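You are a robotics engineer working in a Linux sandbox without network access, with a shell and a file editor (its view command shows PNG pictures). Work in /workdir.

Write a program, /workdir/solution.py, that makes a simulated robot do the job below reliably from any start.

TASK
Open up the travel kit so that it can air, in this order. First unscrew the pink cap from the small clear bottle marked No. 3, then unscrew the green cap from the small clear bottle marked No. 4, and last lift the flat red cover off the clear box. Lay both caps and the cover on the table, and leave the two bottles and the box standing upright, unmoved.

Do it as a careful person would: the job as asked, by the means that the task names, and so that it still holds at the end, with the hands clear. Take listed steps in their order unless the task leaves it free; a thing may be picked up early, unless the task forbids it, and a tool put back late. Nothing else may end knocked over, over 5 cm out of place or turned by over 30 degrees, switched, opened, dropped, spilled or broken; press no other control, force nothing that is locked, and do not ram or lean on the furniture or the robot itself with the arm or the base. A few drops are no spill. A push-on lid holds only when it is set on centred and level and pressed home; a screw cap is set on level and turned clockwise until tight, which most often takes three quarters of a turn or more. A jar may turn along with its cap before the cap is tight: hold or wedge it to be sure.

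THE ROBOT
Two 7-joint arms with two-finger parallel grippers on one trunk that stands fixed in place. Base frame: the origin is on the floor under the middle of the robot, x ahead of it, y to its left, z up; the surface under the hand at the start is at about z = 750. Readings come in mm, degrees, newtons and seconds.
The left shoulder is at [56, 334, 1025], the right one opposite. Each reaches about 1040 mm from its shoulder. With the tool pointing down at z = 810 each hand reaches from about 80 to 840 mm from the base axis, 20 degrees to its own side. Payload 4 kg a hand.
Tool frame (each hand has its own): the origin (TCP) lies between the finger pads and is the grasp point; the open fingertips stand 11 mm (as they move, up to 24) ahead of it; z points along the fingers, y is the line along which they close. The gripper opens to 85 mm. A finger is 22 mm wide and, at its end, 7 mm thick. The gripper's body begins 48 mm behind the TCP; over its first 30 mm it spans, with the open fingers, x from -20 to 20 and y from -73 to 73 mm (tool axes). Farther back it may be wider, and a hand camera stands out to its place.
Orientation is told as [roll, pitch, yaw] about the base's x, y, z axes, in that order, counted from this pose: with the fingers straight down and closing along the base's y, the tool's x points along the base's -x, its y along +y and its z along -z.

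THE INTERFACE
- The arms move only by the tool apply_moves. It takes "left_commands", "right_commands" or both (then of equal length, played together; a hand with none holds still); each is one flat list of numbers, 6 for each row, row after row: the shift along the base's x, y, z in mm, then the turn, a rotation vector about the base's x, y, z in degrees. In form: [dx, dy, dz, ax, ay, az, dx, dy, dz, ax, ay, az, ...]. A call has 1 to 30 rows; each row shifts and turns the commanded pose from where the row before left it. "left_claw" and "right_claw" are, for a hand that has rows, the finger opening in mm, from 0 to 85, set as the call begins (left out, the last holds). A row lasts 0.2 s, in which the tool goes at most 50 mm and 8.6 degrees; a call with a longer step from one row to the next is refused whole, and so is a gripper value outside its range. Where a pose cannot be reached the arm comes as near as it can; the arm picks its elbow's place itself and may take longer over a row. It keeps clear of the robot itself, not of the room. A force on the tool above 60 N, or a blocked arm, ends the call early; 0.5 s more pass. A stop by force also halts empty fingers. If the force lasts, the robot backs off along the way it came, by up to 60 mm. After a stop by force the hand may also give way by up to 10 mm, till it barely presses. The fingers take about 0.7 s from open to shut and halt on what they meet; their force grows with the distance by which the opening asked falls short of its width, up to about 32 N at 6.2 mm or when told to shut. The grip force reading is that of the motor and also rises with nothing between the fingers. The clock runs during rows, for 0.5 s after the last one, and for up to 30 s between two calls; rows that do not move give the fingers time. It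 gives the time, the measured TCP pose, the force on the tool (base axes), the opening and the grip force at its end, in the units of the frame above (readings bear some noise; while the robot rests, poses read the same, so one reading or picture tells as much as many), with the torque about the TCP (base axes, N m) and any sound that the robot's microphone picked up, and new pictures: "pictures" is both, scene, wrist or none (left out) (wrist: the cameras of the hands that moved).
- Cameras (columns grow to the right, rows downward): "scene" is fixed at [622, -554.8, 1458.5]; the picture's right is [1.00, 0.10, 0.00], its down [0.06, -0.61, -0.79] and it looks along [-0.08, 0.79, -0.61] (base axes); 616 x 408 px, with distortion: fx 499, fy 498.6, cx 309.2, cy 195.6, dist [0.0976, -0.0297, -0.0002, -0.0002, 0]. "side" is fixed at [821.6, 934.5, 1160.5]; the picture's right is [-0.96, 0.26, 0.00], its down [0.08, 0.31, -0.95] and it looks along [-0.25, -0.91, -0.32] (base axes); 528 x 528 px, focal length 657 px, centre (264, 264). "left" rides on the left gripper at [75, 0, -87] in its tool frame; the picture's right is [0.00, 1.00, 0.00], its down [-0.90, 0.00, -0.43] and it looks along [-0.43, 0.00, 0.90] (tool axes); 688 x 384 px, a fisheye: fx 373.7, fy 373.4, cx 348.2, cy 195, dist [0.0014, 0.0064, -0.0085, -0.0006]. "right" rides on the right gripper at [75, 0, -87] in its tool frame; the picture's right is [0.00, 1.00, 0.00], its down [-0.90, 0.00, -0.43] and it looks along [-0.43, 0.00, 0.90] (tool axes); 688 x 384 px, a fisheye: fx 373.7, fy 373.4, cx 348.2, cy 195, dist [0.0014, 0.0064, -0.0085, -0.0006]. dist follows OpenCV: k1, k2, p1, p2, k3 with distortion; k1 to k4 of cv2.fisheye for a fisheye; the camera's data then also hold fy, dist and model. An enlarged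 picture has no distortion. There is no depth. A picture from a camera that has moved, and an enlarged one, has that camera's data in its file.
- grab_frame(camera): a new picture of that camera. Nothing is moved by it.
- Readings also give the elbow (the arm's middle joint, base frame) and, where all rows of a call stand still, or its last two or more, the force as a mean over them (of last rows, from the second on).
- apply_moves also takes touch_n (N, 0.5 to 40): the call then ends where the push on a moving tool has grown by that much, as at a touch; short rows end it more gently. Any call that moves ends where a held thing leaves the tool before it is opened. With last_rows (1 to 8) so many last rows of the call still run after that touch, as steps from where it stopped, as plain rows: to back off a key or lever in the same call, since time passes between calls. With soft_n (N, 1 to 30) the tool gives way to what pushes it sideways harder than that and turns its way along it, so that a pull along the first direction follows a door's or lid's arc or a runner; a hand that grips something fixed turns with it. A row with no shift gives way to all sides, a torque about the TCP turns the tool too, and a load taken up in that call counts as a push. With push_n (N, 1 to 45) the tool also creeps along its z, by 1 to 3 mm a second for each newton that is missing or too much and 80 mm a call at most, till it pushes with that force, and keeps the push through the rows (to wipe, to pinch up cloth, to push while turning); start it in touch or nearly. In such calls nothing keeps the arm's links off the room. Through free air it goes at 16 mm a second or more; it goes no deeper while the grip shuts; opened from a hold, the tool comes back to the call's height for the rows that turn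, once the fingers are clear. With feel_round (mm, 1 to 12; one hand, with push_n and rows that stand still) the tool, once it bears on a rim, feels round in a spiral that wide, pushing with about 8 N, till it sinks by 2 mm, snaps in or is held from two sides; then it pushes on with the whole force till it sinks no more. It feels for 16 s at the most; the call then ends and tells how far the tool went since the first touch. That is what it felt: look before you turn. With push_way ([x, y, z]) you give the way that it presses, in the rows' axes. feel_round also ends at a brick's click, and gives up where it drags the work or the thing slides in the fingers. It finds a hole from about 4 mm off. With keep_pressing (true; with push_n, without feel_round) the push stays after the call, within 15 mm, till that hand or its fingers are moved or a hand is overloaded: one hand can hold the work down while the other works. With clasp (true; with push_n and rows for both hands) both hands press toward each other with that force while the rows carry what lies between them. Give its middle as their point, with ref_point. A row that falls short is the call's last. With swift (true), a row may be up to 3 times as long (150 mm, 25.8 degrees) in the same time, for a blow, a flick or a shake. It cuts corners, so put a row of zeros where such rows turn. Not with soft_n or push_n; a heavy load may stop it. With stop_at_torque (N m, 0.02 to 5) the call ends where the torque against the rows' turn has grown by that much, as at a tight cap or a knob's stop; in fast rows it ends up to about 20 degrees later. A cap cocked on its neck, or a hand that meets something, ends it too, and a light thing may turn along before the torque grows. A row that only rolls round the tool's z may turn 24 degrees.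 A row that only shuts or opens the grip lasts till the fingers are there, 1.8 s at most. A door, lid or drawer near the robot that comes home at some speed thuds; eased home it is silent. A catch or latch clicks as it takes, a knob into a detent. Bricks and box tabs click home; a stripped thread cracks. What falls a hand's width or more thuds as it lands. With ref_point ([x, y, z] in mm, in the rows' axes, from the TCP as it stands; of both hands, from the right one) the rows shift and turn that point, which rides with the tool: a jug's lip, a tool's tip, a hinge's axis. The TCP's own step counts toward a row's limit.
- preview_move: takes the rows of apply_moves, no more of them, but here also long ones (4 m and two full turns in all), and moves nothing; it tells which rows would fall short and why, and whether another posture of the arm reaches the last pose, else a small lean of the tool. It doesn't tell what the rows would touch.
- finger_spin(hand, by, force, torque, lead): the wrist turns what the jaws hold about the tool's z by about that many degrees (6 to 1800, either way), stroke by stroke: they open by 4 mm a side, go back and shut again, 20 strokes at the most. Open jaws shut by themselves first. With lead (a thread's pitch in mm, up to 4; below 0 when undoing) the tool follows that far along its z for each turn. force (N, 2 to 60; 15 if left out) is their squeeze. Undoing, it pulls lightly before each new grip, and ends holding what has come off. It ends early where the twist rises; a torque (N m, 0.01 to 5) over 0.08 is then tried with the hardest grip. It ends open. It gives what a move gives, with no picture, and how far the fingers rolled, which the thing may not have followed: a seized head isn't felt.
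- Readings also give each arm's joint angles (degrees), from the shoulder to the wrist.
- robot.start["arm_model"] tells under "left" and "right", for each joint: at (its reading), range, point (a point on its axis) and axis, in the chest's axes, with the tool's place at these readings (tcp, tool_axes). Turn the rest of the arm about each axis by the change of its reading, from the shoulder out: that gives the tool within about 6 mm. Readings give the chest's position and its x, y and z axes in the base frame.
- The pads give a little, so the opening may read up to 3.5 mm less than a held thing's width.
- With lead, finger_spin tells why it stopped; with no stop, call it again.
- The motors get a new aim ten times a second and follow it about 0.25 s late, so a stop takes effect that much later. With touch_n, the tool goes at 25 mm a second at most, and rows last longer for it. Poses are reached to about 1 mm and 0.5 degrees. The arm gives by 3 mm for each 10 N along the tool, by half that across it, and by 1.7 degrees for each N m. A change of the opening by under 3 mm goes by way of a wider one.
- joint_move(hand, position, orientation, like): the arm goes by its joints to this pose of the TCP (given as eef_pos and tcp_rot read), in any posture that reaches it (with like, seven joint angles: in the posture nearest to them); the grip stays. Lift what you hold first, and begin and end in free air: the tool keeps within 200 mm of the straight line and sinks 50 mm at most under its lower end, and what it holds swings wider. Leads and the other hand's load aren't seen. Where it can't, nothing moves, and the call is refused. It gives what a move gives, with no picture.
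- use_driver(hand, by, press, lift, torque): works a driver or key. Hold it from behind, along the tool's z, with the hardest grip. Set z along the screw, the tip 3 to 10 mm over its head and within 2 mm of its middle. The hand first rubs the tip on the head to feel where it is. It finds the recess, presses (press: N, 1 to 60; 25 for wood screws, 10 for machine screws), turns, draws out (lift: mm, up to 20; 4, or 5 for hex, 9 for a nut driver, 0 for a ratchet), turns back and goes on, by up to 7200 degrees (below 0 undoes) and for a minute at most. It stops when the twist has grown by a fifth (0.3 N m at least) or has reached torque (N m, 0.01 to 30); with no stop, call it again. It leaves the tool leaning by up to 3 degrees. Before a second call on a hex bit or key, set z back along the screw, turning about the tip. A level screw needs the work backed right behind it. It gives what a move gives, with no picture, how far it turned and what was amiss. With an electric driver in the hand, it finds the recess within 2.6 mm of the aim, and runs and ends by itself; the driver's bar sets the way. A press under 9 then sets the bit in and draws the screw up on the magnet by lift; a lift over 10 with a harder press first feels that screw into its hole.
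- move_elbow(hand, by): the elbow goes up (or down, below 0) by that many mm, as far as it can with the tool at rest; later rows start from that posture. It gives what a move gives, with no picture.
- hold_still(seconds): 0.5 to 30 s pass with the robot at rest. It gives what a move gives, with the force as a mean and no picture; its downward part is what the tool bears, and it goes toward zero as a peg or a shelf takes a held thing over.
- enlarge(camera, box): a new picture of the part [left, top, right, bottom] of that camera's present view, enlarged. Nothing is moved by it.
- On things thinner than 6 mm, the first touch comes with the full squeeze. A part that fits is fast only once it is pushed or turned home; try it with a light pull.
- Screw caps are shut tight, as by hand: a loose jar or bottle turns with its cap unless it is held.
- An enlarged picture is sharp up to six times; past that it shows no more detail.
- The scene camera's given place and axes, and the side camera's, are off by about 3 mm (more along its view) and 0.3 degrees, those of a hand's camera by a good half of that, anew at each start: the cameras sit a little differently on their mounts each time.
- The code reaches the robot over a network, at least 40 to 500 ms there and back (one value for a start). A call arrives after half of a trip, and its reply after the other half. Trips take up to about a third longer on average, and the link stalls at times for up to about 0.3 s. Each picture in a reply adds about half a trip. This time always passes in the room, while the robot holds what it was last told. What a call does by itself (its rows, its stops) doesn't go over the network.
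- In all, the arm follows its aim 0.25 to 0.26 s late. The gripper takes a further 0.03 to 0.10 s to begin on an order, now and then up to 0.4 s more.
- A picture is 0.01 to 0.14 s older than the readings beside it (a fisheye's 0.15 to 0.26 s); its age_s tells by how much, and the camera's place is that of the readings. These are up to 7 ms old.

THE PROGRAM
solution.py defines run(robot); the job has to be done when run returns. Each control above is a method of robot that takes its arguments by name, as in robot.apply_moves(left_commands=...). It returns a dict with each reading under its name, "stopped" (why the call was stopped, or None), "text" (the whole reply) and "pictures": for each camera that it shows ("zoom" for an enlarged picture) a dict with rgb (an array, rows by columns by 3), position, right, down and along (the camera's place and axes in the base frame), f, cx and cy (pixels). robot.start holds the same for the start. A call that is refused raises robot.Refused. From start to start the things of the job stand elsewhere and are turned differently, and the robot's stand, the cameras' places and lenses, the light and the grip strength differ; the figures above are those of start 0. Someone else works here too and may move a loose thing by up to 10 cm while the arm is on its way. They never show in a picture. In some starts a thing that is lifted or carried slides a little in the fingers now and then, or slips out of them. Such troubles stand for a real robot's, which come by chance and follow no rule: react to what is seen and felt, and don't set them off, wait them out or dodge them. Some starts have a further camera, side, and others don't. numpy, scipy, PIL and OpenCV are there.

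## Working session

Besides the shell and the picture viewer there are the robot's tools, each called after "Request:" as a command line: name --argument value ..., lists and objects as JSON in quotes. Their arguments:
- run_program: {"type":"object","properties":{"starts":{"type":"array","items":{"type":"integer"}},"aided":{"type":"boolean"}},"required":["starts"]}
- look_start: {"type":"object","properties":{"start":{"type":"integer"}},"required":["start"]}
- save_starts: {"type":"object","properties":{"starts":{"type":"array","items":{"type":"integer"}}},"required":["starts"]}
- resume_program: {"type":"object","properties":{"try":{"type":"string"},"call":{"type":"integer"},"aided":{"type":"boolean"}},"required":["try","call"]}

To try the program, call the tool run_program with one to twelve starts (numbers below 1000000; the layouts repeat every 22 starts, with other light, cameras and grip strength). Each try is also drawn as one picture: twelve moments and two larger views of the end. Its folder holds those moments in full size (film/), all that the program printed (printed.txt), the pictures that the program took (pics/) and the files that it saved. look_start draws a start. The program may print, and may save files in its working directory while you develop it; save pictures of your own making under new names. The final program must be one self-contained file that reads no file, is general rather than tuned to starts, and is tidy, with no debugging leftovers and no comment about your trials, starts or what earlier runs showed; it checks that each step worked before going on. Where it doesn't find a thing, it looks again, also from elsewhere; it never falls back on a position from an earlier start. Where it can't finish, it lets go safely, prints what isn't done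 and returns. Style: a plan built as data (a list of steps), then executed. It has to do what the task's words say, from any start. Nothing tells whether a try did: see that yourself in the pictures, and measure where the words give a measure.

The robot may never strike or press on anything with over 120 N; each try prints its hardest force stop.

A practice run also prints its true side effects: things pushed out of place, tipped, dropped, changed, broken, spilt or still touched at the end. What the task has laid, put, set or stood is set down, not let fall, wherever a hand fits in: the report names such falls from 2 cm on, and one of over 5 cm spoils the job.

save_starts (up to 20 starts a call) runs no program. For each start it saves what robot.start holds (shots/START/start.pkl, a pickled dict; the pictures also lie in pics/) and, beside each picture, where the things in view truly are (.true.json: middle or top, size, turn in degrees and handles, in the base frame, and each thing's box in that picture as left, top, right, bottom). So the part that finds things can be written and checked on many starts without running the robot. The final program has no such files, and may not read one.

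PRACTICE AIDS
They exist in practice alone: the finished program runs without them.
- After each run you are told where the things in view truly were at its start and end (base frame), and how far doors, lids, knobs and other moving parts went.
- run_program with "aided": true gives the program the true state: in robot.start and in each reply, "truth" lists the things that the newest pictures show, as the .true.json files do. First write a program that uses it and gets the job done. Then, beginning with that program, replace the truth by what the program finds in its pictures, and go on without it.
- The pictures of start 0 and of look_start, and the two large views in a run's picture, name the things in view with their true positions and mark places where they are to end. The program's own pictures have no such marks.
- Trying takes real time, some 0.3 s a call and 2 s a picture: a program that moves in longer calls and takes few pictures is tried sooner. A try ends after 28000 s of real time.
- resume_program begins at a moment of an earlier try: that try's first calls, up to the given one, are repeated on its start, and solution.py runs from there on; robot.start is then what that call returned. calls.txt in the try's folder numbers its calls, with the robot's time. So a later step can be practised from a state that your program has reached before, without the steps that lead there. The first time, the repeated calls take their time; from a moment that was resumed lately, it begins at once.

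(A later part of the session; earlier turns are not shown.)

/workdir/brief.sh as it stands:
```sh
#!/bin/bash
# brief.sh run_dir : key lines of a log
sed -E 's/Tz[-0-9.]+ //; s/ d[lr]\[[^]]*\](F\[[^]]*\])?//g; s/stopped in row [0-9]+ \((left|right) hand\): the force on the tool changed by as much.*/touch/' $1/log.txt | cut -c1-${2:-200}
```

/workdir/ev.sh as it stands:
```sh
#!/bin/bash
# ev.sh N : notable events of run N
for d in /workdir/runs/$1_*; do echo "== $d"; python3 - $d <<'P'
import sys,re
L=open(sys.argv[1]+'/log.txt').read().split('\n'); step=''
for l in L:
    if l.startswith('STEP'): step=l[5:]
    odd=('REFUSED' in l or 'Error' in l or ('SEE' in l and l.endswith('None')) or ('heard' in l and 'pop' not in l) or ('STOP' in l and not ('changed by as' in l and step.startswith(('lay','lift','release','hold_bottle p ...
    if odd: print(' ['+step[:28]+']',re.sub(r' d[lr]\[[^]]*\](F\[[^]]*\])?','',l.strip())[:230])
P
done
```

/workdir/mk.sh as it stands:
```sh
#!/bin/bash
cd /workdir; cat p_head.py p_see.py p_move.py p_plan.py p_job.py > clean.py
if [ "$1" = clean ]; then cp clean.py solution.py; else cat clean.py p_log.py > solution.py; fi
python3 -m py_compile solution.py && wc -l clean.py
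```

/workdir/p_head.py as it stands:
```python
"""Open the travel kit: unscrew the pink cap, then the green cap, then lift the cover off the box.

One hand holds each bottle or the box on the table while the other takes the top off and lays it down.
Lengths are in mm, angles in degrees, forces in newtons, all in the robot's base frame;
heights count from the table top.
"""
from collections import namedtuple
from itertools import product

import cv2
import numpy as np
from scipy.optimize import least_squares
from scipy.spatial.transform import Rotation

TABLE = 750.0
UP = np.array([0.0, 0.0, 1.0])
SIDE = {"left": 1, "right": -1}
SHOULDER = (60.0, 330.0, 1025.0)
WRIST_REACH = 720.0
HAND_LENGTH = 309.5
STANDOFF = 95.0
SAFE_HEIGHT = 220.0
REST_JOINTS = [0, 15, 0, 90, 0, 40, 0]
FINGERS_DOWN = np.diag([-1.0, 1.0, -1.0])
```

```bash
cd /workdir; ./mk.sh; ./brief.sh runs/017_start13 170 | grep -v SEE | head -150
```

```text
770 clean.py
      TRUTH bottle [840, 308, 790] y-90.0 t0; bottle [780, -162, 790] y-90.0 t0; box [520, 58, 780] y0.0 t0; lid [520, 58, 809] y0.0 t0; bottle cap [840, 308, 823] y-90.0
STEP survey None
  1 t8.5 l n0 {'hand': 'left'} [619, 330, 1040] [0, 35, -180] F[-0.1, 0.2, -0.6] w85.0/85.3 q[-3, 14, -4, 102, 2, 29, -2]  
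  2 t16.8 r n0 {'hand': 'right'} [620, -330, 1040] [0, 35, -180] F[1.2, -0.9, 0.4] w85.3/85.0 q[-3, 14, -3, 102, 1, 29, -1]  
STEP hold_bottle pink
    STATION left -54 shift [-16. -13.] (26, 52)
  11 t23.9 l n1 {'claw': 75} [619, 330, 1040] [0, 35, -180] F[0.3, -0.5, 0.2] w75.3/85.3 q[-3, 14, -4, 102, 2, 29, -2]  
  12 t26.9 l n9  [788, 376, 922] [0, 70, 126] F[-0.6, 0.3, -0.1] w75.3/85.3 q[-52, 84, -77, 63, 9, 44, 82]  
  14 t29.6 l n5  [785, 381, 816] [0, 70, 126] F[0.6, -0.3, -0.2] w75.3/85.3 q[-51, 95, -76, 60, 11, 43, 90]  
  16 t32.9 l n5 {'touch_n': 4} [812, 347, 800] [0, 70, 126] F[0.5, 0.5, -0.9] w75.3/85.3 q[-46, 96, -76, 56, 10, 41, 90]  
  18 t35.8 l n4 {'touch_n': 4} [830, 322, 787] [0, 70, 126] F[-1.2, -0.9, 1.0] w75.3/85.3 q[-42, 98, -76, 53, 10, 40, 91]  
  20 t37.6 l n2 {'touch_n': 4} [832, 317, 785] [0, 70, 126] F[-0.3, 1.0, 0.0] w75.3/85.3 q[-42, 98, -76, 53, 10, 39, 91]  
  21 t39.2 l n1 {'claw': 0} [831, 317, 785] [0, 70, 126] F[0.1, 0.5, 0.6] w33.9/85.3 q[-42, 98, -76, 53, 10, 39, 91]  
  23 t41.6 l n4  [817, 304, 789] [0, 70, 126] F[-0.6, 0.4, 0.0] w33.9/85.3 q[-43, 97, -75, 59, 10, 35, 90]  
      TRUTH bottle [824, 294, 794] y-91.0 t0; bottle cap [824, 294, 828] y-91.0 t0
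  24 t43.3 l n4 {'touch_n': 2} [817, 303, 786] [0, 70, 126] F[0.3, 0.7, 0.0] w33.9/85.3 q[-43, 97, -75, 59, 10, 35, 90]  
      TRUTH bottle [825, 293, 791] y-91.0 t0; bottle cap [825, 293, 824] y-91.0 t0
  25 t44.7 l n1 {'claw': 55} [817, 304, 786] [0, 70, 126] F[-0.4, 0.0, 0.5] w55.4/85.3 q[-43, 97, -75, 59, 10, 35, 90]  
  26 t45.8 l n1  [817, 304, 786] [0, 70, 126] F[0.2, 0.0, -0.5] w55.4/85.3 q[-43, 97, -75, 59, 10, 35, 90]  
  27 t47.3 l n1 {'claw': 0} [817, 304, 786] [0, 70, 126] F[0.1, -0.2, 0.1] w33.5/85.3 q[-43, 97, -75, 59, 10, 35, 90]  
STEP reach_cap pink
  28 t49.0 r n1 {'claw': 40} [620, -330, 1040] [0, 35, -180] F[-0.3, 0.2, -1.0] w40.0/33.5 q[-3, 14, -3, 102, 1, 29, -1]  
  29 t53.5 r n18  [760, 243, 956] [0, 60, -141] F[0.0, -0.3, -1.1] w40.0/33.5 q[39, 57, -1, 59, 20, 3, -19]  
  31 t56.2 r n6  [786, 263, 856] [0, 60, -141] F[-0.2, -0.3, 0.7] w40.0/33.5 q[39, 70, 1, 49, 19, 0, -20]  
  33 t59.3 r n6 {'touch_n': 5} [815, 287, 836] [0, 60, -141] F[-0.2, 0.1, 0.4] w40.0/33.5 q[37, 79, -6, 31, 21, 9, -15]  
STEP unscrew pink
  34 t60.9 r n2  [814, 290, 836] [0, 60, -154] F[0.4, 0.5, 0.1] w40.0/33.5 q[48, 82, 19, 25, 17, 18, -43]  
  35 t62.3 r n1 {'claw': 0} [814, 290, 837] [0, 60, -154] F[1.3, -2.8, 1.2] w26.0/33.5 q[48, 82, 20, 25, 17, 18, -43]  
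  36 t64.5 r n4  [817, 285, 837] [1, 60, -128] F[-0.4, -3.2, 2.0] w26.0/33.5 q[27, 86, -49, 23, 34, 19, 19]  
  37 t65.8 r n1 {'claw': 38} [817, 287, 836] [0, 60, -128] F[0.0, -0.4, -0.1] w38.0/33.5 q[27, 87, -50, 23, 33, 19, 20]  
  38 t68.6 r n4  [815, 289, 837] [0, 60, -154] F[-1.2, 0.8, -0.3] w38.0/33.5 q[46, 82, 15, 24, 24, 19, -45]  
  39 t70.7 r n1 {'claw': 0} [815, 289, 837] [0, 60, -154] F[-1.0, -0.7, 1.5] w26.2/33.5 q[46, 82, 15, 24, 24, 19, -45]  
  40 t72.8 r n4  [818, 286, 837] [0, 60, -128] F[0.9, -1.6, 2.9] w26.2/33.5 q[27, 86, -46, 23, 28, 19, 22]  
  41 t74.1 r n1 {'claw': 38} [817, 287, 836] [0, 60, -128] F[-0.3, 0.4, -0.1] w37.8/33.5 q[27, 86, -46, 23, 28, 19, 22]  
  42 t76.4 r n4  [813, 290, 836] [-1, 60, -155] F[-0.3, 0.3, -0.3] w37.8/33.5 q[47, 82, 15, 24, 23, 19, -45]  
  43 t77.7 r n1 {'claw': 0} [814, 289, 836] [0, 60, -154] F[0.4, -0.7, -0.4] w26.2/33.5 q[47, 82, 15, 24, 23, 19, -46]  
  44 t79.9 r n4  [817, 286, 836] [0, 59, -128] F[-0.7, -3.8, -0.9] w26.2/33.5 q[27, 87, -50, 23, 34, 19, 19]  
  45 t81.1 r n1 {'claw': 38} [816, 287, 835] [0, 60, -128] F[0.0, 0.4, 0.3] w37.9/33.5 q[27, 87, -51, 23, 34, 19, 20]  
  46 t83.2 r n4  [814, 290, 836] [-1, 60, -154] F[0.4, -1.1, -0.2] w37.9/33.5 q[47, 82, 16, 24, 21, 19, -44]  
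  47 t84.6 r n1 {'claw': 0} [814, 290, 835] [0, 60, -154] F[0.0, -1.7, 1.2] w26.4/33.5 q[47, 82, 17, 24, 21, 19, -44]  
  48 t86.9 r n4  [817, 286, 836] [0, 59, -128] F[0.6, -2.3, -0.4] w26.4/33.5 q[27, 86, -47, 23, 31, 19, 20]  
  49 t88.2 r n1 {'claw': 38} [816, 287, 836] [0, 60, -128] F[0.0, -0.4, 0.0] w38.0/33.5 q[27, 86, -48, 23, 31, 19, 20]  
  50 t90.3 r n4  [814, 290, 837] [0, 60, -154] F[0.2, -0.7, 0.1] w38.0/33.5 q[47, 82, 17, 24, 19, 19, -43]  
  51 t91.6 r n1 {'claw': 0} [814, 289, 836] [0, 60, -154] F[0.3, -0.1, 0.7] w26.4/33.5 q[47, 82, 17, 24, 19, 19, -43]  
  52 t93.7 r n4  [817, 286, 836] [0, 60, -128] F[1.1, -3.5, -0.1] w26.4/33.5 q[27, 86, -49, 23, 32, 19, 21]  
  53 t95.0 r n1 {'claw': 38} [816, 287, 836] [-1, 60, -128] F[-0.8, 0.9, 0.6] w38.1/33.5 q[27, 87, -49, 23, 32, 19, 21]  
  54 t97.2 r n4  [814, 290, 836] [0, 60, -154] F[-0.3, 0.0, 0.1] w38.1/33.5 q[47, 82, 16, 24, 22, 19, -45]  
  55 t98.7 r n1 {'claw': 0} [814, 290, 835] [0, 60, -154] F[-1.4, -0.2, -0.5] w26.6/33.5 q[47, 82, 16, 24, 22, 19, -45]  
  56 t100.8 r n4  [817, 287, 835] [0, 60, -128] F[-0.2, -3.2, 0.1] w26.6/33.5 q[27, 86, -48, 23, 32, 19, 20]  
  57 t102.1 r n1 {'claw': 38} [817, 287, 836] [0, 60, -129] F[-0.5, 0.0, 0.4] w37.8/33.5 q[27, 86, -49, 23, 32, 19, 20]  
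  58 t105.0 r n4  [813, 291, 836] [0, 60, -154] F[0.5, 0.4, 0.4] w37.8/33.5 q[48, 82, 21, 23, 14, 20, -42]  
  59 t106.5 r n1 {'claw': 0} [814, 290, 837] [0, 60, -154] F[0.4, -2.6, 0.8] w26.5/33.5 q[48, 82, 21, 23, 14, 20, -42]  
  60 t108.7 r n4  [817, 286, 837] [0, 60, -128] F[1.6, -2.8, 1.5] w26.5/33.5 q[27, 86, -46, 23, 29, 18, 21]  
  61 t110.7 r n1 {'claw': 38} [817, 286, 836] [0, 60, -128] F[-0.3, 0.4, 0.5] w38.0/33.5 q[27, 86, -46, 23, 29, 18, 22]  
  62 t113.0 r n4  [814, 291, 835] [0, 60, -154] F[0.5, -0.2, -0.1] w38.0/33.5 q[48, 82, 21, 23, 13, 19, -41]  
  63 t115.3 r n1 {'claw': 0} [814, 290, 835] [0, 60, -154] F[0.4, -1.7, 0.1] w26.3/33.5 q[48, 82, 22, 23, 13, 19, -41]  
  64 t117.4 r n4  [817, 287, 836] [0, 60, -128] F[0.5, -2.0, 1.1] w26.3/33.5 q[27, 86, -43, 23, 24, 18, 23]  
  65 t118.8 r n1 {'claw': 38} [816, 287, 835] [0, 60, -128] F[-0.3, -0.7, 0.4] w38.0/33.5 q[27, 86, -43, 23, 24, 18, 23]  
  66 t121.0 r n4  [814, 291, 836] [0, 60, -154] F[-0.3, 0.5, -0.8] w38.0/33.5 q[48, 82, 22, 23, 11, 19, -40]  
  67 t122.3 r n1 {'claw': 0} [815, 291, 836] [0, 60, -154] F[0.3, -1.1, 0.4] w26.3/33.5 q[48, 82, 22, 23, 12, 19, -40]  
  68 t124.4 r n4  [817, 286, 836] [0, 60, -128] F[1.5, -0.6, 1.0] w26.3/33.5 q[27, 86, -43, 23, 23, 18, 24]  
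      TRUTH bottle cap [823, 294, 826] y142.0 t1
  69 t125.8 r n1 {'claw': 38} [817, 286, 836] [0, 60, -128] F[0.9, -0.1, 0.3] w38.0/33.5 q[27, 85, -43, 23, 23, 18, 24]  
  70 t128.6 r n4  [814, 291, 837] [0, 60, -154] F[0.1, -0.4, -0.4] w38.0/33.5 q[48, 82, 22, 24, 11, 19, -39]  
  71 t130.6 r n1 {'claw': 0} [814, 290, 837] [0, 60, -154] F[0.8, -1.2, 1.3] w26.5/33.5 q[48, 82, 23, 24, 11, 19, -40]  
  72 t132.8 r n4  [817, 286, 838] [0, 60, -128] F[-0.5, -2.5, 2.6] w26.5/33.5 q[28, 85, -40, 23, 18, 18, 27]  
  73 t134.8 r n1 {'claw': 38} [817, 286, 835] [0, 60, -128] F[1.1, 0.3, 0.5] w38.1/33.5 q[28, 85, -40, 23, 18, 18, 27]  
  74 t137.0 r n4  [815, 291, 836] [0, 60, -154] F[0.0, -1.0, 0.8] w38.1/33.5 q[49, 83, 27, 23, 3, 19, -36]  
  75 t138.5 r n1 {'claw': 0} [815, 290, 836] [0, 60, -154] F[0.6, -0.4, 0.0] w26.3/33.5 q[49, 83, 27, 23, 3, 19, -36]  
  76 t140.7 r n4  [817, 286, 837] [0, 59, -128] F[2.9, 0.6, 1.2] w26.3/33.5 q[28, 84, -35, 23, 11, 18, 28]  
  77 t142.1 r n1 {'claw': 38} [817, 286, 837] [0, 60, -128] F[-1.1, -0.5, -0.2] w37.9/33.5 q[28, 84, -35, 24, 10, 17, 29]  
  78 t144.1 r n4  [814, 290, 836] [0, 60, -154] F[-0.3, 0.1, -0.4] w37.9/33.5 q[49, 82, 28, 24, 2, 19, -35]  
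  79 t145.4 r n1 {'claw': 0} [814, 290, 836] [0, 60, -154] F[1.0, -0.2, 0.0] w26.3/33.5 q[49, 82, 28, 24, 2, 19, -36]  
  80 t148.3 r n4  [817, 286, 836] [0, 60, -128] F[0.0, 0.1, 2.1] w26.3/33.5 q[28, 84, -35, 24, 10, 18, 30]  
  81 t150.3 r n1 {'claw': 38} [817, 285, 835] [0, 60, -128] F[-0.5, 0.5, 0.0] w38.0/33.5 q[28, 84, -35, 24, 10, 17, 30]  
  82 t152.5 r n4  [814, 290, 836] [0, 60, -154] F[0.7, -0.5, 0.8] w38.0/33.5 q[50, 83, 32, 25, -3, 18, -33]  
  83 t154.0 r n1 {'claw': 0} [814, 290, 835] [0, 60, -154] F[0.9, -2.0, -0.3] w26.2/33.5 q[50, 83, 32, 25, -3, 18, -33]  
  84 t156.1 r n4  [817, 286, 836] [0, 60, -128] F[0.4, -2.9, 0.8] w26.2/33.5 q[29, 84, -32, 23, 4, 18, 33]  
  85 t157.4 r n1 {'claw': 38} [817, 287, 835] [0, 60, -128] F[-1.0, -0.2, 0.2] w37.9/33.5 q[29, 84, -32, 23, 4, 18, 32]  
  86 t159.7 r n4  [814, 290, 836] [0, 60, -154] F[0.7, -0.2, 0.9] w37.9/33.5 q[50, 83, 35, 24, -9, 18, -30]  
  87 t161.0 r n1 {'claw': 0} [814, 290, 835] [0, 60, -154] F[0.1, -0.2, 0.6] w26.5/33.5 q[50, 83, 35, 24, -9, 19, -30]  
  88 t163.0 r n4  [817, 287, 836] [0, 60, -128] F[0.5, -1.2, 0.4] w26.5/33.5 q[29, 84, -31, 24, 3, 17, 33]  
  89 t164.3 r n1 {'claw': 38} [817, 286, 836] [0, 60, -128] F[-0.6, 0.2, 0.3] w38.0/33.5 q[29, 84, -31, 24, 3, 17, 33]  
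  90 t166.4 r n4  [814, 291, 836] [0, 60, -154] F[-0.2, 0.3, 0.2] w38.0/33.5 q[50, 83, 35, 25, -10, 18, -30]  
  91 t167.9 r n1 {'claw': 0} [814, 290, 836] [0, 60, -154] F[0.6, -0.6, -0.2] w26.4/33.5 q[50, 83, 36, 25, -10, 18, -30]  
  92 t170.3 r n4  [818, 287, 836] [0, 60, -128] F[-1.2, -0.9, 0.5] w26.4/33.5 q[29, 84, -31, 23, 2, 18, 34]  
  93 t174.2 r n15 {'touch_n': 3.5} [817, 286, 873] [0, 60, -128] F[1.0, 0.8, -0.5] w26.4/33.5 q[29, 81, -30, 24, 2, 20, 31]  
      TRUTH bottle cap [823, 294, 863] y-62.0 t1
STEP lay_cap pink
  94 t177.4 r n10  [772, 221, 789] [0, 60, -122] F[-0.7, -0.3, 0.3] w26.4/33.5 q[13, 83, -47, 51, 10, 4, 46]  
      TRUTH bottle cap [777, 230, 780] y-56.0 t1
  95 t181.7 r n24 {'touch_n': 2.0} [771, 222, 772] [0, 60, -122] F[0.9, 0.2, 0.9] w26.4/33.5 q[13, 85, -48, 50, 11, 4, 47]  STOP touch
      TRUTH bottle cap [777, 231, 762] y-56.0 t1
  96 t183.1 r n1 {'claw': 50} [771, 222, 772] [0, 60, -122] F[-0.4, 0.1, 0.5] w50.0/33.5 q[14, 85, -48, 50, 11, 4, 47]  
  97 t185.2 r n6  [732, 163, 813] [0, 60, -122] F[-0.2, 1.0, -1.0] w50.0/33.5 q[5, 75, -47, 71, 10, -3, 45]  
  98 t186.9 r n4  [731, 165, 968] [0, 60, -122] F[0.6, 0.0, -0.9] w50.0/33.1 q[7, 58, -44, 69, 5, 8, 38]  
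  99 t190.2 r n0 {'hand': 'right'} [620, -331, 1040] [0, 35, -180] F[0.2, 0.1, 0.9] w50.0/33.1 q[-3, 14, -4, 102, 2, 28, -1]  
STEP release pink
  100 t191.9 l n4  [833, 319, 789] [0, 70, 126] F[0.2, 0.4, -0.2] w33.1/50.0 q[-41, 97, -76, 52, 10, 40, 91]  
      TRUTH bottle [840, 309, 793] y-92.0 t1
  101 t193.6 l n4 {'touch_n': 2} [832, 317, 786] [0, 70, 126] F[0.1, -0.1, -0.8] w33.1/50.0 q[-42, 98, -76, 53, 10, 40, 91]  
      TRUTH bottle [839, 307, 790] y-92.0 t1
  102 t194.8 l n1 {'claw': 55} [832, 317, 786] [0, 70, 126] F[-0.7, 0.9, -0.1] w55.3/50.0 q[-42, 98, -76, 53, 10, 40, 91]  
  103 t195.9 l n1  [832, 317, 786] [0, 70, 126] F[1.8, -0.5, -0.9] w55.3/50.0 q[-42, 98, -76, 53, 10, 40, 91]  
  104 t197.9 l n1 {'claw': 0} [832, 317, 786] [0, 70, 126] F[0.4, -0.4, 0.1] w33.3/50.0 q[-42, 98, -76, 53, 10, 40, 91]  
  105 t199.4 l n1 {'claw': 85} [832, 317, 786] [0, 70, 126] F[0.1, 0.3, 0.4] w84.9/50.0 q[-42, 98, -76, 53, 10, 40, 91]  
  106 t201.5 l n6  [785, 381, 814] [0, 70, 126] F[0.5, -0.4, -0.8] w84.9/50.0 q[-51, 95, -75, 60, 10, 42, 91]  
  107 t203.2 l n4  [786, 382, 968] [0, 70, 126] F[-0.6, -0.5, -0.2] w84.9/50.0 q[-52, 79, -76, 62, 6, 46, 80]  
  108 t208.4 l n0 {'hand': 'left'} [620, 330, 1040] [0, 35, 180] F[0.1, 0.4, -0.3] w84.9/50.0 q[-5, 14, -6, 102, 3, 28, -3]  
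STEP check_laid pink
STEP hold_bottle green
    STATION right 69 shift [0. 0.] (-54, -12)
  117 t214.9 r n1 {'claw': 75} [620, -330, 1040] [0, 35, -180] F[0.4, -0.8, 0.5] w74.6/84.9 q[-3, 14, -4, 102, 2, 28, -1]  
  118 t218.1 r n10  [749, -244, 925] [0, 70, -111] F[0.9, -0.5, 0.7] w74.6/84.9 q[-43, 84, -76, 65, 7, 48, 84]  
  120 t220.7 r n5  [748, -245, 815] [0, 70, -111] F[0.3, 0.4, 0.0] w74.6/84.9 q[-43, 94, -74, 63, 9, 46, 93]  
  122 t224.0 r n5 {'touch_n': 4} [764, -204, 800] [0, 70, -111] F[0.1, 0.2, -0.4] w74.6/84.9 q[-38, 95, -74, 61, 9, 43, 93]  
  124 t226.9 r n4 {'touch_n': 4} [775, -172, 788] [0, 70, -111] F[-0.4, -0.3, -0.8] w74.6/84.9 q[-34, 97, -74, 59, 9, 41, 93]  
  126 t228.6 r n1 {'touch_n': 4} [776, -170, 785] [0, 70, -111] F[-0.1, 0.2, -0.2] w74.6/84.9 q[-34, 97, -74, 59, 9, 41, 93]  
  127 t230.3 r n1 {'claw': 0} [776, -171, 785] [0, 70, -111] F[-0.2, -0.9, 0.1] w33.3/84.9 q[-34, 97, -74, 59, 9, 40, 93]  
STEP reach_cap green
  129 t232.4 l n1 {'claw': 40} [620, 330, 1040] [0, 35, 180] F[-0.1, -1.4, 0.2] w40.0/33.3 q[-5, 14, -7, 102, 3, 29, -3]  
  130 t236.1 l n14  [712, -116, 958] [0, 60, 148] F[0.3, 0.6, 0.2] w40.0/33.3 q[43, 44, 13, 89, 17, -14, -25]  
  132 t238.8 l n6  [740, -136, 854] [0, 60, 148] F[-0.1, 0.2, -0.5] w40.0/33.3 q[44, 58, 15, 83, 11, -21, -24]  
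  134 t242.0 l n5 {'touch_n': 5} [769, -154, 837] [0, 60, 147] F[-0.3, 1.1, 0.9] w40.0/33.3 q[41, 62, 13, 73, 14, -16, -24]  
STEP unscrew green
  135 t244.1 l n3  [772, -151, 836] [-1, 60, 125] F[0.6, 1.1, -1.2] w40.0/33.3 q[7, 72, -42, 65, 60, -1, -11]  
  136 t245.5 l n1 {'claw': 0} [772, -151, 837] [-1, 60, 125] F[0.1, -0.7, 0.1] w26.4/33.3 q[7, 72, -42, 66, 60, -1, -10]  
  137 t248.1 l n6  [767, -159, 838] [0, 60, 168] F[-0.7, -0.7, -0.6] w26.4/33.3 q[64, 72, 47, 66, -11, 3, -42]  
  138 t249.3 l n1 {'claw': 38} [767, -159, 839] [0, 60, 168] F[0.3, -0.5, 1.3] w38.6/33.3 q[64, 72, 47, 66, -11, 3, -42]  
  139 t251.9 l n6  [772, -152, 838] [0, 60, 126] F[-0.3, -0.6, -0.9] w38.6/33.3 q[7, 73, -43, 65, 57, 0, -7]  
  140 t253.3 l n1 {'claw': 0} [772, -151, 839] [0, 60, 126] F[0.0, -0.1, -0.1] w25.9/33.3 q[6, 73, -43, 65, 57, 0, -6]  
  141 t255.8 l n6  [767, -159, 839] [0, 60, 168] F[-0.7, 0.9, 1.5] w25.9/33.3 q[64, 72, 47, 66, -16, 3, -37]  
  142 t257.0 l n1 {'claw': 38} [767, -159, 838] [0, 60, 168] F[0.0, -0.3, 0.6] w38.1/33.3 q[64, 72, 47, 66, -16, 3, -37]  
  143 t259.5 l n6  [771, -152, 838] [-1, 60, 125] F[-0.6, -1.0, -0.2] w38.1/33.3 q[7, 72, -41, 66, 53, -1, -4]  
  144 t260.8 l n1 {'claw': 0} [772, -152, 839] [-1, 60, 125] F[-0.1, 0.6, 0.2] w25.8/33.3 q[7, 72, -42, 66, 53, -1, -4]  
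  145 t263.2 l n6  [768, -159, 839] [0, 60, 167] F[-1.1, -0.3, 1.0] w25.8/33.3 q[64, 72, 47, 66, -16, 3, -36]  
  146 t264.5 l n1 {'claw': 38} [768, -159, 839] [0, 60, 168] F[0.4, -0.3, -0.3] w37.8/33.3 q[64, 72, 48, 66, -17, 3, -37]  
  147 t267.4 l n6  [774, -152, 838] [0, 60, 126] F[-0.3, -1.1, -0.8] w37.8/33.3 q[7, 73, -43, 65, 51, 0, -1]  
  148 t268.9 l n1 {'claw': 0} [773, -152, 838] [0, 60, 126] F[-0.5, -0.3, -0.8] w26.2/33.3 q[7, 73, -43, 65, 51, 0, -1]  
  149 t271.4 l n6  [768, -159, 839] [0, 60, 168] F[0.4, -0.8, -0.1] w26.2/33.3 q[64, 72, 48, 66, -25, 3, -29]  
  150 t272.7 l n1 {'claw': 38} [767, -160, 838] [0, 60, 168] F[-0.5, 0.3, 0.5] w37.9/33.3 q[64, 73, 48, 66, -25, 3, -29]  
  151 t275.1 l n6  [771, -154, 840] [0, 60, 126] F[-0.8, -1.5, -0.3] w37.9/33.3 q[7, 72, -42, 66, 41, -1, 8]  
  152 t276.5 l n1 {'claw': 0} [773, -152, 839] [0, 60, 125] F[1.3, -0.2, 0.7] w25.7/33.3 q[6, 73, -44, 65, 42, 0, 9]  
  153 t278.9 l n6  [768, -159, 839] [0, 60, 167] F[0.9, 0.1, 1.4] w25.7/33.3 q[64, 72, 48, 66, -27, 3, -26]  
  154 t280.2 l n1 {'claw': 38} [768, -159, 838] [0, 60, 168] F[0.3, -1.0, 0.0] w38.0/33.3 q[65, 73, 49, 66, -28, 4, -27]  
  155 t282.6 l n6  [772, -153, 839] [0, 60, 126] F[-1.0, -0.7, -0.9] w38.0/33.3 q[7, 73, -43, 65, 45, 0, 4]  
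  156 t284.1 l n1 {'claw': 0} [773, -152, 839] [0, 60, 126] F[0.8, -0.8, -0.2] w26.1/33.3 q[6, 73, -43, 65, 45, 0, 5]  
  157 t286.6 l n6  [767, -159, 840] [0, 60, 168] F[1.9, -0.8, 0.5] w26.1/33.3 q[64, 72, 48, 66, -26, 3, -27]  
      TRUTH bottle cap [779, -161, 826] y160.0 t0
  158 t287.9 l n1 {'claw': 38} [768, -159, 839] [0, 60, 168] F[1.0, -0.5, 0.2] w37.8/33.3 q[64, 72, 48, 66, -26, 3, -27]  
```

Request:
run_program --starts '[15,18,19,20,21,22,26,28,34,37,29,30]' --aided true

```text
start 15: the program ran to its end; ended at 417 s after 236 calls; force stops 0; side effects: none; picture: runs/018_start15/film.png
truly, at the start (base frame, mm): travel bottle middle [840.0, 334.0, 790.0], turned -90.0 degrees; travel bottle middle [780.0, -136.0, 790.0], turned -90.0 degrees; travel box middle [520.0, 84.0, 780.0], turned 0.0 degrees; lid middle [520.0, 84.0, 809.0], turned 0.0 degrees; travel bottle cap middle [780.0, -136.0, 823.0], turned -90.0 degrees
truly, at the end (base frame, mm): travel bottle middle [841.0, 334.0, 790.0], turned -91.0 degrees; travel bottle middle [782.0, -137.0, 790.0], turned -92.0 degrees; travel box middle [525.0, 83.0, 780.0], turned -4.0 degrees; lid middle [543.0, 214.0, 768.0], turned -2.0 degrees; travel bottle cap middle [765.0, 240.0, 761.0], turned -47.0 degrees; travel bottle cap middle [665.0, -136.0, 761.0], turned -103.0 degrees; microfibre cloth middle [793.0, -492.0, 753.0], its own corners [[704.0, -410.0, 753.0], [710.0, -576.0, 753.0], [877.0, -572.0, 753.0], [871.0, -406.0, 753.0]], 100% lying open; lens case cap middle [965.0, -425.0, 783.0], turned -90.0 degrees
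truly, parts that move: lens solution bottle flip lid turns from 0 (shut) to 150 (open) degrees: -0 at the start, -0 to -0 on the way, -0 at the end
Trouble while trying to lift the cover off the box and lay it on the table: the left hand fell short: stopped in row 3 (left hand): the held thing left the tool; the commanded pose is now the measured one.
Both caps and the cover lie on the table.

start 18: the program ran to its end; ended at 367 s after 222 calls; force stops 0; side effects: none; picture: runs/018_start18/film.png
truly, at the start (base frame, mm): travel bottle middle [840.0, 121.0, 790.0], turned -90.0 degrees; travel bottle middle [780.0, -349.0, 790.0], turned -90.0 degrees; travel box middle [520.0, -129.0, 780.0], turned 0.0 degrees; lid middle [520.0, -129.0, 809.0], turned 0.0 degrees; travel bottle cap middle [780.0, -349.0, 823.0], turned -90.0 degrees
truly, at the end (base frame, mm): travel bottle middle [841.0, 121.0, 790.0], turned -88.0 degrees; travel bottle middle [781.0, -349.0, 790.0], turned -89.0 degrees; travel box middle [521.0, -128.0, 780.0], turned 0.0 degrees; lid middle [542.0, -259.0, 768.0], turned 0.0 degrees; travel bottle cap middle [759.0, -273.0, 761.0], turned -88.0 degrees; microfibre cloth middle [793.0, -542.0, 753.0], its own corners [[704.0, -460.0, 753.0], [710.0, -626.0, 753.0], [877.0, -622.0, 753.0], [871.0, -456.0, 753.0]], 100% lying open; travel bottle cap middle [785.0, 63.0, 761.0], turned -95.0 degrees
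truly, parts that move: lens solution bottle flip lid turns from 0 (shut) to 150 (open) degrees: -0 at the start, -0 to -0 on the way, -0 at the end; kitchen scale tare button slides from 0 (shut) to 2 (open) mm: -0 at the start, -0 to -0 on the way, -0 at the end
Both caps and the cover lie on the table.

start 19: the program ran to its end; ended at 312 s after 186 calls; force stops 0; side effects: none; picture: runs/018_start19/film.png
truly, at the start (base frame, mm): travel bottle middle [840.0, 179.0, 790.0], turned -90.0 degrees; travel bottle middle [780.0, -291.0, 790.0], turned -90.0 degrees; travel box middle [520.0, -71.0, 780.0], turned 0.0 degrees; lid middle [520.0, -71.0, 809.0], turned 0.0 degrees; travel bottle cap middle [780.0, -291.0, 823.0], turned -90.0 degrees
truly, at the end (base frame, mm): travel bottle middle [842.0, 180.0, 790.0], turned -87.0 degrees; travel bottle middle [780.0, -292.0, 790.0], turned -90.0 degrees; travel box middle [521.0, -72.0, 780.0], turned 0.0 degrees; travel bottle cap middle [667.0, -272.0, 761.0], turned -60.0 degrees; lid middle [529.0, -205.0, 768.0], turned 0.0 degrees; microfibre cloth middle [793.0, -492.0, 753.0], its own corners [[704.0, -410.0, 753.0], [710.0, -576.0, 753.0], [877.0, -572.0, 753.0], [871.0, -406.0, 753.0]], 100% lying open; travel bottle cap middle [791.0, 116.0, 761.0], turned -101.0 degrees; lens case cap middle [965.0, -425.0, 783.0], turned -90.0 degrees
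truly, parts that move: lens solution bottle flip lid turns from 0 (shut) to 150 (open) degrees: -0 at the start, -0 to -0 on the way, -0 at the end; kitchen scale tare button slides from 0 (shut) to 2 (open) mm: -0 at the start, -0 to -0 on the way, -0 at the end
Both caps and the cover lie on the table.

start 20: the program ran to its end; ended at 318 s after 186 calls; force stops 0; side effects: none; picture: runs/018_start20/film.png
truly, at the start (base frame, mm): travel bottle middle [798.0, 200.0, 790.0], turned -90.0 degrees; travel bottle middle [738.0, -270.0, 790.0], turned -90.0 degrees; travel box middle [478.0, -50.0, 780.0], turned 0.0 degrees; lid middle [478.0, -50.0, 809.0], turned 0.0 degrees; travel bottle cap middle [738.0, -270.0, 823.0], turned -90.0 degrees
truly, at the end (base frame, mm): travel bottle middle [797.0, 199.0, 790.0], turned -89.0 degrees; travel bottle middle [737.0, -270.0, 790.0], turned -91.0 degrees; travel box middle [479.0, -49.0, 780.0], turned 0.0 degrees; travel bottle cap middle [625.0, -248.0, 761.0], turned -64.0 degrees; lid middle [520.0, -180.0, 768.0], turned 0.0 degrees; travel bottle cap middle [749.0, 135.0, 761.0], turned -78.0 degrees; microfibre cloth middle [793.0, -592.0, 753.0], its own corners [[704.0, -510.0, 753.0], [710.0, -676.0, 753.0], [877.0, -672.0, 753.0], [871.0, -506.0, 753.0]], 100% lying open
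truly, parts that move: lens solution bottle flip lid turns from 0 (shut) to 150 (open) degrees: -0 at the start, -0 to -0 on the way, -0 at the end
Both caps and the cover lie on the table.

start 21: the program ran to its end; ended at 302 s after 186 calls; force stops 0; side effects: none; picture: runs/018_start21/film.png
truly, at the start (base frame, mm): travel bottle middle [840.0, 160.0, 790.0], turned -90.0 degrees; travel bottle middle [780.0, -310.0, 790.0], turned -90.0 degrees; travel box middle [520.0, -90.0, 780.0], turned 0.0 degrees; lid middle [520.0, -90.0, 809.0], turned 0.0 degrees; travel bottle cap middle [780.0, -310.0, 823.0], turned -90.0 degrees
truly, at the end (base frame, mm): travel bottle middle [842.0, 160.0, 790.0], turned -87.0 degrees; travel bottle middle [783.0, -311.0, 790.0], turned -90.0 degrees; travel box middle [521.0, -91.0, 780.0], turned 0.0 degrees; travel bottle cap middle [667.0, -291.0, 761.0], turned -59.0 degrees; lid middle [521.0, -222.0, 768.0], turned 0.0 degrees; microfibre cloth middle [793.0, -542.0, 753.0], its own corners [[704.0, -460.0, 753.0], [710.0, -626.0, 753.0], [877.0, -622.0, 753.0], [871.0, -456.0, 753.0]], 100% lying open; travel bottle cap middle [805.0, 95.0, 761.0], turned -79.0 degrees
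truly, parts that move: lens solution bottle flip lid turns from 0 (shut) to 150 (open) degrees: -0 at the start, -0 to -0 on the way, -0 at the end
Both caps and the cover lie on the table.

start 22: the program ran to its end; ended at 336 s after 212 calls; force stops 0; side effects: none; picture: runs/018_start22/film.png
truly, at the start (base frame, mm): travel bottle middle [840.0, 392.0, 790.0], turned -90.0 degrees; travel bottle middle [780.0, -78.0, 790.0], turned -90.0 degrees; travel box middle [520.0, 142.0, 780.0], turned 0.0 degrees; lid middle [520.0, 142.0, 809.0], turned 0.0 degrees; travel bottle cap middle [840.0, 392.0, 823.0], turned -90.0 degrees; travel bottle cap middle [780.0, -78.0, 823.0], turned -90.0 degrees
truly, at the end (base frame, mm): travel bottle middle [841.0, 391.0, 790.0], turned -91.0 degrees; travel bottle middle [779.0, -78.0, 790.0], turned -91.0 degrees; travel box middle [521.0, 144.0, 780.0], turned -1.0 degrees; lid middle [544.0, 273.0, 768.0], turned -1.0 degrees; travel bottle cap middle [765.0, 259.0, 761.0], turned -60.0 degrees; microfibre cloth middle [793.0, -492.0, 753.0], its own corners [[704.0, -410.0, 753.0], [710.0, -576.0, 753.0], [877.0, -572.0, 753.0], [871.0, -406.0, 753.0]], 100% lying open; travel bottle cap middle [663.0, -77.0, 761.0], turned -85.0 degrees; lens case cap middle [965.0, -425.0, 783.0], turned -90.0 degrees
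truly, parts that move: lens solution bottle flip lid turns from 0 (shut) to 150 (open) degrees: -0 at the start, -0 to -0 on the way, -0 at the end; outlet switch turns from -6 (shut) to 6 (open) degrees: -6 at the start, -6 to -6 on the way, -6 at the end
Both caps and the cover lie on the table.

start 26: the program ran to its end; ended at 431 s after 256 calls; force stops 0; side effects: none; picture: runs/018_start26/film.png
truly, at the start (base frame, mm): travel bottle middle [790.0, 355.0, 790.0], turned -90.0 degrees; travel bottle middle [730.0, -115.0, 790.0], turned -90.0 degrees; travel box middle [470.0, 105.0, 780.0], turned 0.0 degrees; lid middle [470.0, 105.0, 809.0], turned 0.0 degrees; travel bottle cap middle [730.0, -115.0, 823.0], turned -90.0 degrees; travel bottle cap middle [790.0, 355.0, 823.0], turned -90.0 degrees
truly, at the end (base frame, mm): travel bottle middle [794.0, 355.0, 790.0], turned -92.0 degrees; travel bottle middle [727.0, -114.0, 790.0], turned -91.0 degrees; travel box middle [471.0, 106.0, 780.0], turned 0.0 degrees; travel bottle cap middle [738.0, 274.0, 761.0], turned 93.0 degrees; lid middle [476.0, 234.0, 768.0], turned -1.0 degrees; microfibre cloth middle [743.0, -492.0, 753.0], its own corners [[654.0, -410.0, 753.0], [660.0, -576.0, 753.0], [827.0, -572.0, 753.0], [821.0, -406.0, 753.0]], 100% lying open; travel bottle cap middle [614.0, -109.0, 761.0], turned -99.0 degrees; lens case cap middle [915.0, -425.0, 783.0], turned -90.0 degrees; lens case middle [915.0, -425.0, 768.0], turned -90.0 degrees
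truly, parts that move: lens solution bottle flip lid turns from 0 (shut) to 150 (open) degrees: -0 at the start, -0 to -0 on the way, -0 at the end
Both caps and the cover lie on the table.

start 28: the program ran to its end; ended at 334 s after 216 calls; force stops 0; side effects: none; picture: runs/018_start28/film.png
truly, at the start (base frame, mm): travel bottle middle [790.0, 363.0, 790.0], turned -90.0 degrees; travel bottle middle [730.0, -107.0, 790.0], turned -90.0 degrees; travel box middle [470.0, 113.0, 780.0], turned 0.0 degrees; travel bottle cap middle [730.0, -107.0, 823.0], turned -90.0 degrees; lid middle [470.0, 113.0, 809.0], turned 0.0 degrees; travel bottle cap middle [790.0, 363.0, 823.0], turned -90.0 degrees
truly, at the end (base frame, mm): travel bottle middle [791.0, 363.0, 790.0], turned -92.0 degrees; travel bottle middle [731.0, -107.0, 790.0], turned -92.0 degrees; travel box middle [471.0, 114.0, 780.0], turned 0.0 degrees; travel bottle cap middle [734.0, 282.0, 761.0], turned -58.0 degrees; lid middle [496.0, 243.0, 768.0], turned -1.0 degrees; microfibre cloth middle [743.0, -492.0, 753.0], its own corners [[654.0, -410.0, 753.0], [660.0, -576.0, 753.0], [827.0, -572.0, 753.0], [821.0, -406.0, 753.0]], 100% lying open; travel bottle cap middle [616.0, -105.0, 761.0], turned -81.0 degrees; lens case cap middle [915.0, -425.0, 783.0], turned -90.0 degrees; lens case middle [915.0, -425.0, 768.0], turned -90.0 degrees
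truly, parts that move: lens solution bottle flip lid turns from 0 (shut) to 150 (open) degrees: -0 at the start, -0 to -0 on the way, -0 at the end
Both caps and the cover lie on the table.

start 34: the program ran to its end; ended at 334 s after 208 calls; force stops 0; side effects: none; picture: runs/018_start34/film.png
truly, at the start (base frame, mm): travel bottle middle [890.0, 269.0, 790.0], turned -90.0 degrees; travel bottle middle [830.0, -201.0, 790.0], turned -90.0 degrees; travel box middle [570.0, 19.0, 780.0], turned 0.0 degrees; lid middle [570.0, 19.0, 809.0], turned 0.0 degrees; travel bottle cap middle [830.0, -201.0, 823.0], turned -90.0 degrees
truly, at the end (base frame, mm): travel bottle middle [890.0, 269.0, 790.0], turned -84.0 degrees; travel bottle middle [830.0, -202.0, 790.0], turned -91.0 degrees; travel box middle [571.0, 20.0, 780.0], turned 0.0 degrees; travel bottle cap middle [715.0, -196.0, 761.0], turned -81.0 degrees; lid middle [594.0, 150.0, 768.0], turned 0.0 degrees; travel bottle cap middle [829.0, 169.0, 761.0], turned -59.0 degrees; microfibre cloth middle [843.0, -492.0, 753.0], its own corners [[754.0, -410.0, 753.0], [760.0, -576.0, 753.0], [927.0, -572.0, 753.0], [921.0, -406.0, 753.0]], 100% lying open
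truly, parts that move: lens solution bottle flip lid turns from 0 (shut) to 150 (open) degrees: -0 at the start, -0 to -0 on the way, -0 at the end
Both caps and the cover lie on the table.

start 37: the program ran to its end; ended at 357 s after 208 calls; force stops 0; side effects: none; picture: runs/018_start37/film.png
truly, at the start (base frame, mm): travel bottle middle [840.0, 334.0, 790.0], turned -90.0 degrees; travel bottle middle [780.0, -136.0, 790.0], turned -90.0 degrees; travel box middle [520.0, 84.0, 780.0], turned 0.0 degrees; lid middle [520.0, 84.0, 809.0], turned 0.0 degrees; travel bottle cap middle [780.0, -136.0, 823.0], turned -90.0 degrees; travel bottle cap middle [840.0, 334.0, 823.0], turned -90.0 degrees
truly, at the end (base frame, mm): travel bottle middle [837.0, 332.0, 790.0], turned -91.0 degrees; travel bottle middle [780.0, -137.0, 790.0], turned -91.0 degrees; travel box middle [521.0, 84.0, 780.0], turned 0.0 degrees; lid middle [542.0, 215.0, 768.0], turned -1.0 degrees; travel bottle cap middle [760.0, 240.0, 761.0], turned -68.0 degrees; travel bottle cap middle [664.0, -134.0, 761.0], turned -101.0 degrees; microfibre cloth middle [793.0, -492.0, 753.0], its own corners [[704.0, -410.0, 753.0], [710.0, -576.0, 753.0], [877.0, -572.0, 753.0], [871.0, -406.0, 753.0]], 100% lying open; lens case cap middle [965.0, -425.0, 783.0], turned -90.0 degrees
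truly, parts that move: lens solution bottle flip lid turns from 0 (shut) to 150 (open) degrees: -0 at the start, -0 to -0 on the way, -0 at the end
Both caps and the cover lie on the table.

start 29: the program ran to its end; ended at 392 s after 186 calls; force stops 0; side effects: none; picture: runs/018_start29/film.png
truly, at the start (base frame, mm): travel bottle middle [813.0, 200.0, 790.0], turned -90.0 degrees; travel bottle middle [753.0, -270.0, 790.0], turned -90.0 degrees; travel box middle [493.0, -50.0, 780.0], turned 0.0 degrees; lid middle [493.0, -50.0, 809.0], turned 0.0 degrees; travel bottle cap middle [753.0, -270.0, 823.0], turned -90.0 degrees
truly, at the end (base frame, mm): travel bottle middle [814.0, 199.0, 790.0], turned -89.0 degrees; travel bottle middle [753.0, -271.0, 790.0], turned -90.0 degrees; travel box middle [493.0, -50.0, 780.0], turned 0.0 degrees; travel bottle cap middle [641.0, -250.0, 761.0], turned -61.0 degrees; lid middle [534.0, -180.0, 768.0], turned 0.0 degrees; travel bottle cap middle [764.0, 137.0, 761.0], turned -86.0 degrees; microfibre cloth middle [793.0, -592.0, 753.0], its own corners [[704.0, -510.0, 753.0], [710.0, -676.0, 753.0], [877.0, -672.0, 753.0], [871.0, -506.0, 753.0]], 100% lying open
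truly, parts that move: lens solution bottle flip lid turns from 0 (shut) to 150 (open) degrees: -0 at the start, -0 to -0 on the way, -0 at the end
Both caps and the cover lie on the table.

start 30: the program ran to its end; ended at 349 s after 190 calls; force stops 0; side effects: none; picture: runs/018_start30/film.png
truly, at the start (base frame, mm): travel bottle middle [807.0, 300.0, 790.0], turned -90.0 degrees; travel bottle middle [747.0, -170.0, 790.0], turned -90.0 degrees; travel box middle [487.0, 50.0, 780.0], turned 0.0 degrees; travel bottle cap middle [747.0, -170.0, 823.0], turned -90.0 degrees; lid middle [487.0, 50.0, 809.0], turned 0.0 degrees; travel bottle cap middle [807.0, 300.0, 823.0], turned -90.0 degrees
truly, at the end (base frame, mm): travel bottle middle [806.0, 299.0, 790.0], turned -90.0 degrees; travel bottle middle [745.0, -170.0, 790.0], turned -91.0 degrees; travel box middle [487.0, 50.0, 780.0], turned 0.0 degrees; lid middle [531.0, 180.0, 768.0], turned 0.0 degrees; travel bottle cap middle [632.0, -163.0, 761.0], turned -63.0 degrees; travel bottle cap middle [764.0, 231.0, 761.0], turned -69.0 degrees; microfibre cloth middle [793.0, -492.0, 753.0], its own corners [[704.0, -410.0, 753.0], [710.0, -576.0, 753.0], [877.0, -572.0, 753.0], [871.0, -406.0, 753.0]], 100% lying open; lens case cap middle [965.0, -425.0, 783.0], turned -90.0 degrees
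truly, parts that move: lens solution bottle flip lid turns from 0 (shut) to 150 (open) degrees: -0 at the start, -0 to -0 on the way, -0 at the end
Both caps and the cover lie on the table.
```

```bash
cd /workdir; ls runs | tail -14; ./ev.sh 018 | cut -c1-220
```

```text
017_start8
017_start9
018_start15
018_start18
018_start19
018_start20
018_start21
018_start22
018_start26
018_start28
018_start29
018_start30
018_start34
018_start37
== /workdir/runs/018_start15
 [check_laid pink] SEE 108 pink views 4 [767.5 237.8] at 12.0 yaw 0.0 s 0.94 err [ 2.5 -2.2]
 [check_laid green] SEE 180 green views 4 [ 665.3 -138.7] at 12.0 yaw 0.0 s 0.84 err [ 0.3 -2.7]
 [lift_cover cover] 202 t363.8 l n3  [483, 126, 862] [0, 0, 179] F[0.3, -0.5, -0.5] Tz-0.01 w0.0/77.0 q[20, 33, -6, 97, 4, 49, -29]  STOP stopped in row 3 (left hand): the held thing left the tool; the commanded pose is 
 [lift_cover cover] PRINT Trouble while trying to lift the cover off the box and lay it on the table: the left hand fell short: stopped in row 3 (left hand): the held thing left the tool; the commanded pose is now the me
 [let_go] SEE 215 cover views 4 [514.3  84.9] at 59.5 yaw -2.6 s 0.96 err [-5.7  1.9]
 [check_laid cover] SEE 236 cover views 4 [548.5 213.4] at 18.0 yaw -2.6 s 0.96 err [ 5.5 -0.6]
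== /workdir/runs/018_start18
 [check_laid pink] SEE 78 pink views 4 [786.3  58.5] at 12.0 yaw 0.0 s 0.84 err [ 1.3 -4.5]
 [check_laid green] SEE 186 green views 4 [ 761.6 -274.9] at 12.0 yaw 0.0 s 0.77 err [ 2.6 -1.9]
 [check_laid cover] SEE 222 cover views 4 [ 545.  -260.4] at 18.0 yaw -0.1 s 0.96 err [ 3.  -1.4]
== /workdir/runs/018_start19
 [check_laid pink] SEE 78 pink views 4 [791.4 113.3] at 12.0 yaw 0.0 s 0.85 err [ 0.4 -2.7]
 [check_laid green] SEE 150 green views 4 [ 667.8 -272.1] at 12.0 yaw 0.0 s 0.83 err [ 0.8 -0.1]
 [check_laid cover] SEE 186 cover views 4 [ 529.  -199.9] at 18.0 yaw 0.8 s 0.96 err [-0.   5.1]
== /workdir/runs/018_start20
 [check_laid pink] SEE 78 pink views 4 [746.9 135.2] at 12.0 yaw 0.0 s 0.87 err [-2.1  0.2]
 [check_laid green] SEE 150 green views 4 [ 624.5 -247.2] at 12.0 yaw 0.0 s 0.78 err [-0.5  0.8]
 [check_laid cover] SEE 186 cover views 4 [ 523.7 -180.3] at 18.0 yaw -0.4 s 0.81 err [ 3.7 -0.3]
== /workdir/runs/018_start21
 [check_laid pink] SEE 78 pink views 4 [804.5  92.5] at 12.0 yaw 0.0 s 0.73 err [-0.5 -2.5]
 [check_laid green] SEE 150 green views 4 [ 668.3 -292.2] at 12.0 yaw 0.0 s 0.85 err [ 1.3 -1.2]
 [check_laid cover] SEE 186 cover views 4 [ 513.3 -217.8] at 18.0 yaw 0.2 s 0.96 err [-7.7  4.2]
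== /workdir/runs/018_start22
 [check_laid pink] SEE 104 pink views 4 [764.7 260.9] at 12.0 yaw 0.0 s 0.78 err [-0.3  1.9]
 [check_laid green] SEE 176 green views 4 [663.1 -76.7] at 12.0 yaw 0.0 s 0.82 err [0.1 0.3]
 [check_laid cover] SEE 212 cover views 4 [538.1 271.9] at 18.0 yaw -0.3 s 0.97 err [-5.9 -1.1]
== /workdir/runs/018_start26
 [unscrew pink] 85 t151.5 r n15 {'touch_n': 3.5} [770, 335, 838] [0, 60, -122] F[0.2, -2.3, 0.5] Tz-0.04 w26.0/33.8 q[29, 87, -56, 23, 36, 21, 25]  STOP stopped in row 3 (right hand): the force on the tool changed by as 
 [unscrew pink] 96 t167.0 r n15 {'touch_n': 3.5} [771, 335, 839] [0, 60, -123] F[-0.6, -1.6, -0.2] Tz0.0 w26.3/33.8 q[29, 87, -57, 23, 38, 21, 22]  STOP stopped in row 4 (right hand): the force on the tool changed by as 
 [unscrew pink] 107 t182.1 r n15 {'touch_n': 3.5} [769, 335, 840] [1, 60, -121] F[0.4, -2.1, 1.9] Tz-0.02 w26.6/33.2 q[28, 87, -57, 25, 40, 20, 21]  STOP stopped in row 4 (right hand): the force on the tool changed by as
 [unscrew pink] 118 t197.5 r n15 {'touch_n': 3.5} [771, 336, 840] [0, 60, -122] F[0.8, -2.3, 0.1] Tz-0.03 w25.7/33.6 q[29, 87, -55, 23, 34, 21, 25]  STOP stopped in row 4 (right hand): the force on the tool changed by as
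 [check_laid pink] SEE 148 pink views 4 [738.6 279.8] at 12.0 yaw 0.0 s 0.88 err [0.6 5.8]
 [check_laid green] SEE 220 green views 4 [ 614.8 -102.8] at 12.0 yaw 0.0 s 0.74 err [0.8 6.2]
 [check_laid cover] SEE 256 cover views 4 [468.9 240.1] at 18.0 yaw -1.1 s 0.97 err [-7.1  6.1]
== /workdir/runs/018_start28
 [check_laid pink] SEE 108 pink views 4 [735.2 280.8] at 12.0 yaw 0.0 s 0.92 err [ 1.2 -1.2]
 [check_laid green] SEE 180 green views 4 [ 614.5 -109.1] at 12.0 yaw 0.0 s 0.77 err [-1.5 -4.1]
 [check_laid cover] SEE 216 cover views 4 [502.7 236.1] at 18.0 yaw -1.3 s 0.98 err [ 6.7 -6.9]
== /workdir/runs/018_start29
 [check_laid pink] SEE 78 pink views 4 [764.3 138.1] at 12.0 yaw 0.0 s 0.90 err [0.3 1.1]
 [check_laid green] SEE 150 green views 4 [ 644.1 -250.1] at 12.0 yaw 0.0 s 0.80 err [ 3.1 -0.1]
 [check_laid cover] SEE 186 cover views 4 [ 535.1 -174.8] at 18.0 yaw 1.2 s 0.75 err [1.1 5.2]
== /workdir/runs/018_start30
 [check_laid pink] SEE 82 pink views 4 [763.9 229.4] at 12.0 yaw 0.0 s 0.89 err [-0.1 -1.6]
 [check_laid green] SEE 154 green views 4 [ 633.  -163.6] at 12.0 yaw 0.0 s 0.68 err [ 1.  -0.6]
 [check_laid cover] SEE 190 cover views 4 [529.6 177. ] at 18.0 yaw 0.2 s 0.96 err [-1.4 -3. ]
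== /workdir/runs/018_start34
 [check_laid pink] SEE 100 pink views 4 [827.9 168.6] at 12.0 yaw 0.0 s 0.90 err [-1.1 -0.4]
 [check_laid green] SEE 172 green views 4 [ 715.9 -193.5] at 12.0 yaw 0.0 s 0.78 err [0.9 2.5]
 [check_laid cover] SEE 208 cover views 4 [593.6 152.6] at 18.0 yaw -0.1 s 0.97 err [-0.4  2.6]
== /workdir/runs/018_start37
 [check_laid pink] SEE 100 pink views 4 [759.9 235.5] at 12.0 yaw 0.0 s 0.95 err [-0.1 -4.5]
 [check_laid green] SEE 172 green views 4 [ 662.3 -135.5] at 12.0 yaw 0.0 s 0.75 err [-1.7 -1.5]
 [check_laid cover] SEE 208 cover views 4 [550.9 203.9] at 18.0 yaw -0.7 s 0.95 err [  8.9 -11.1]
```

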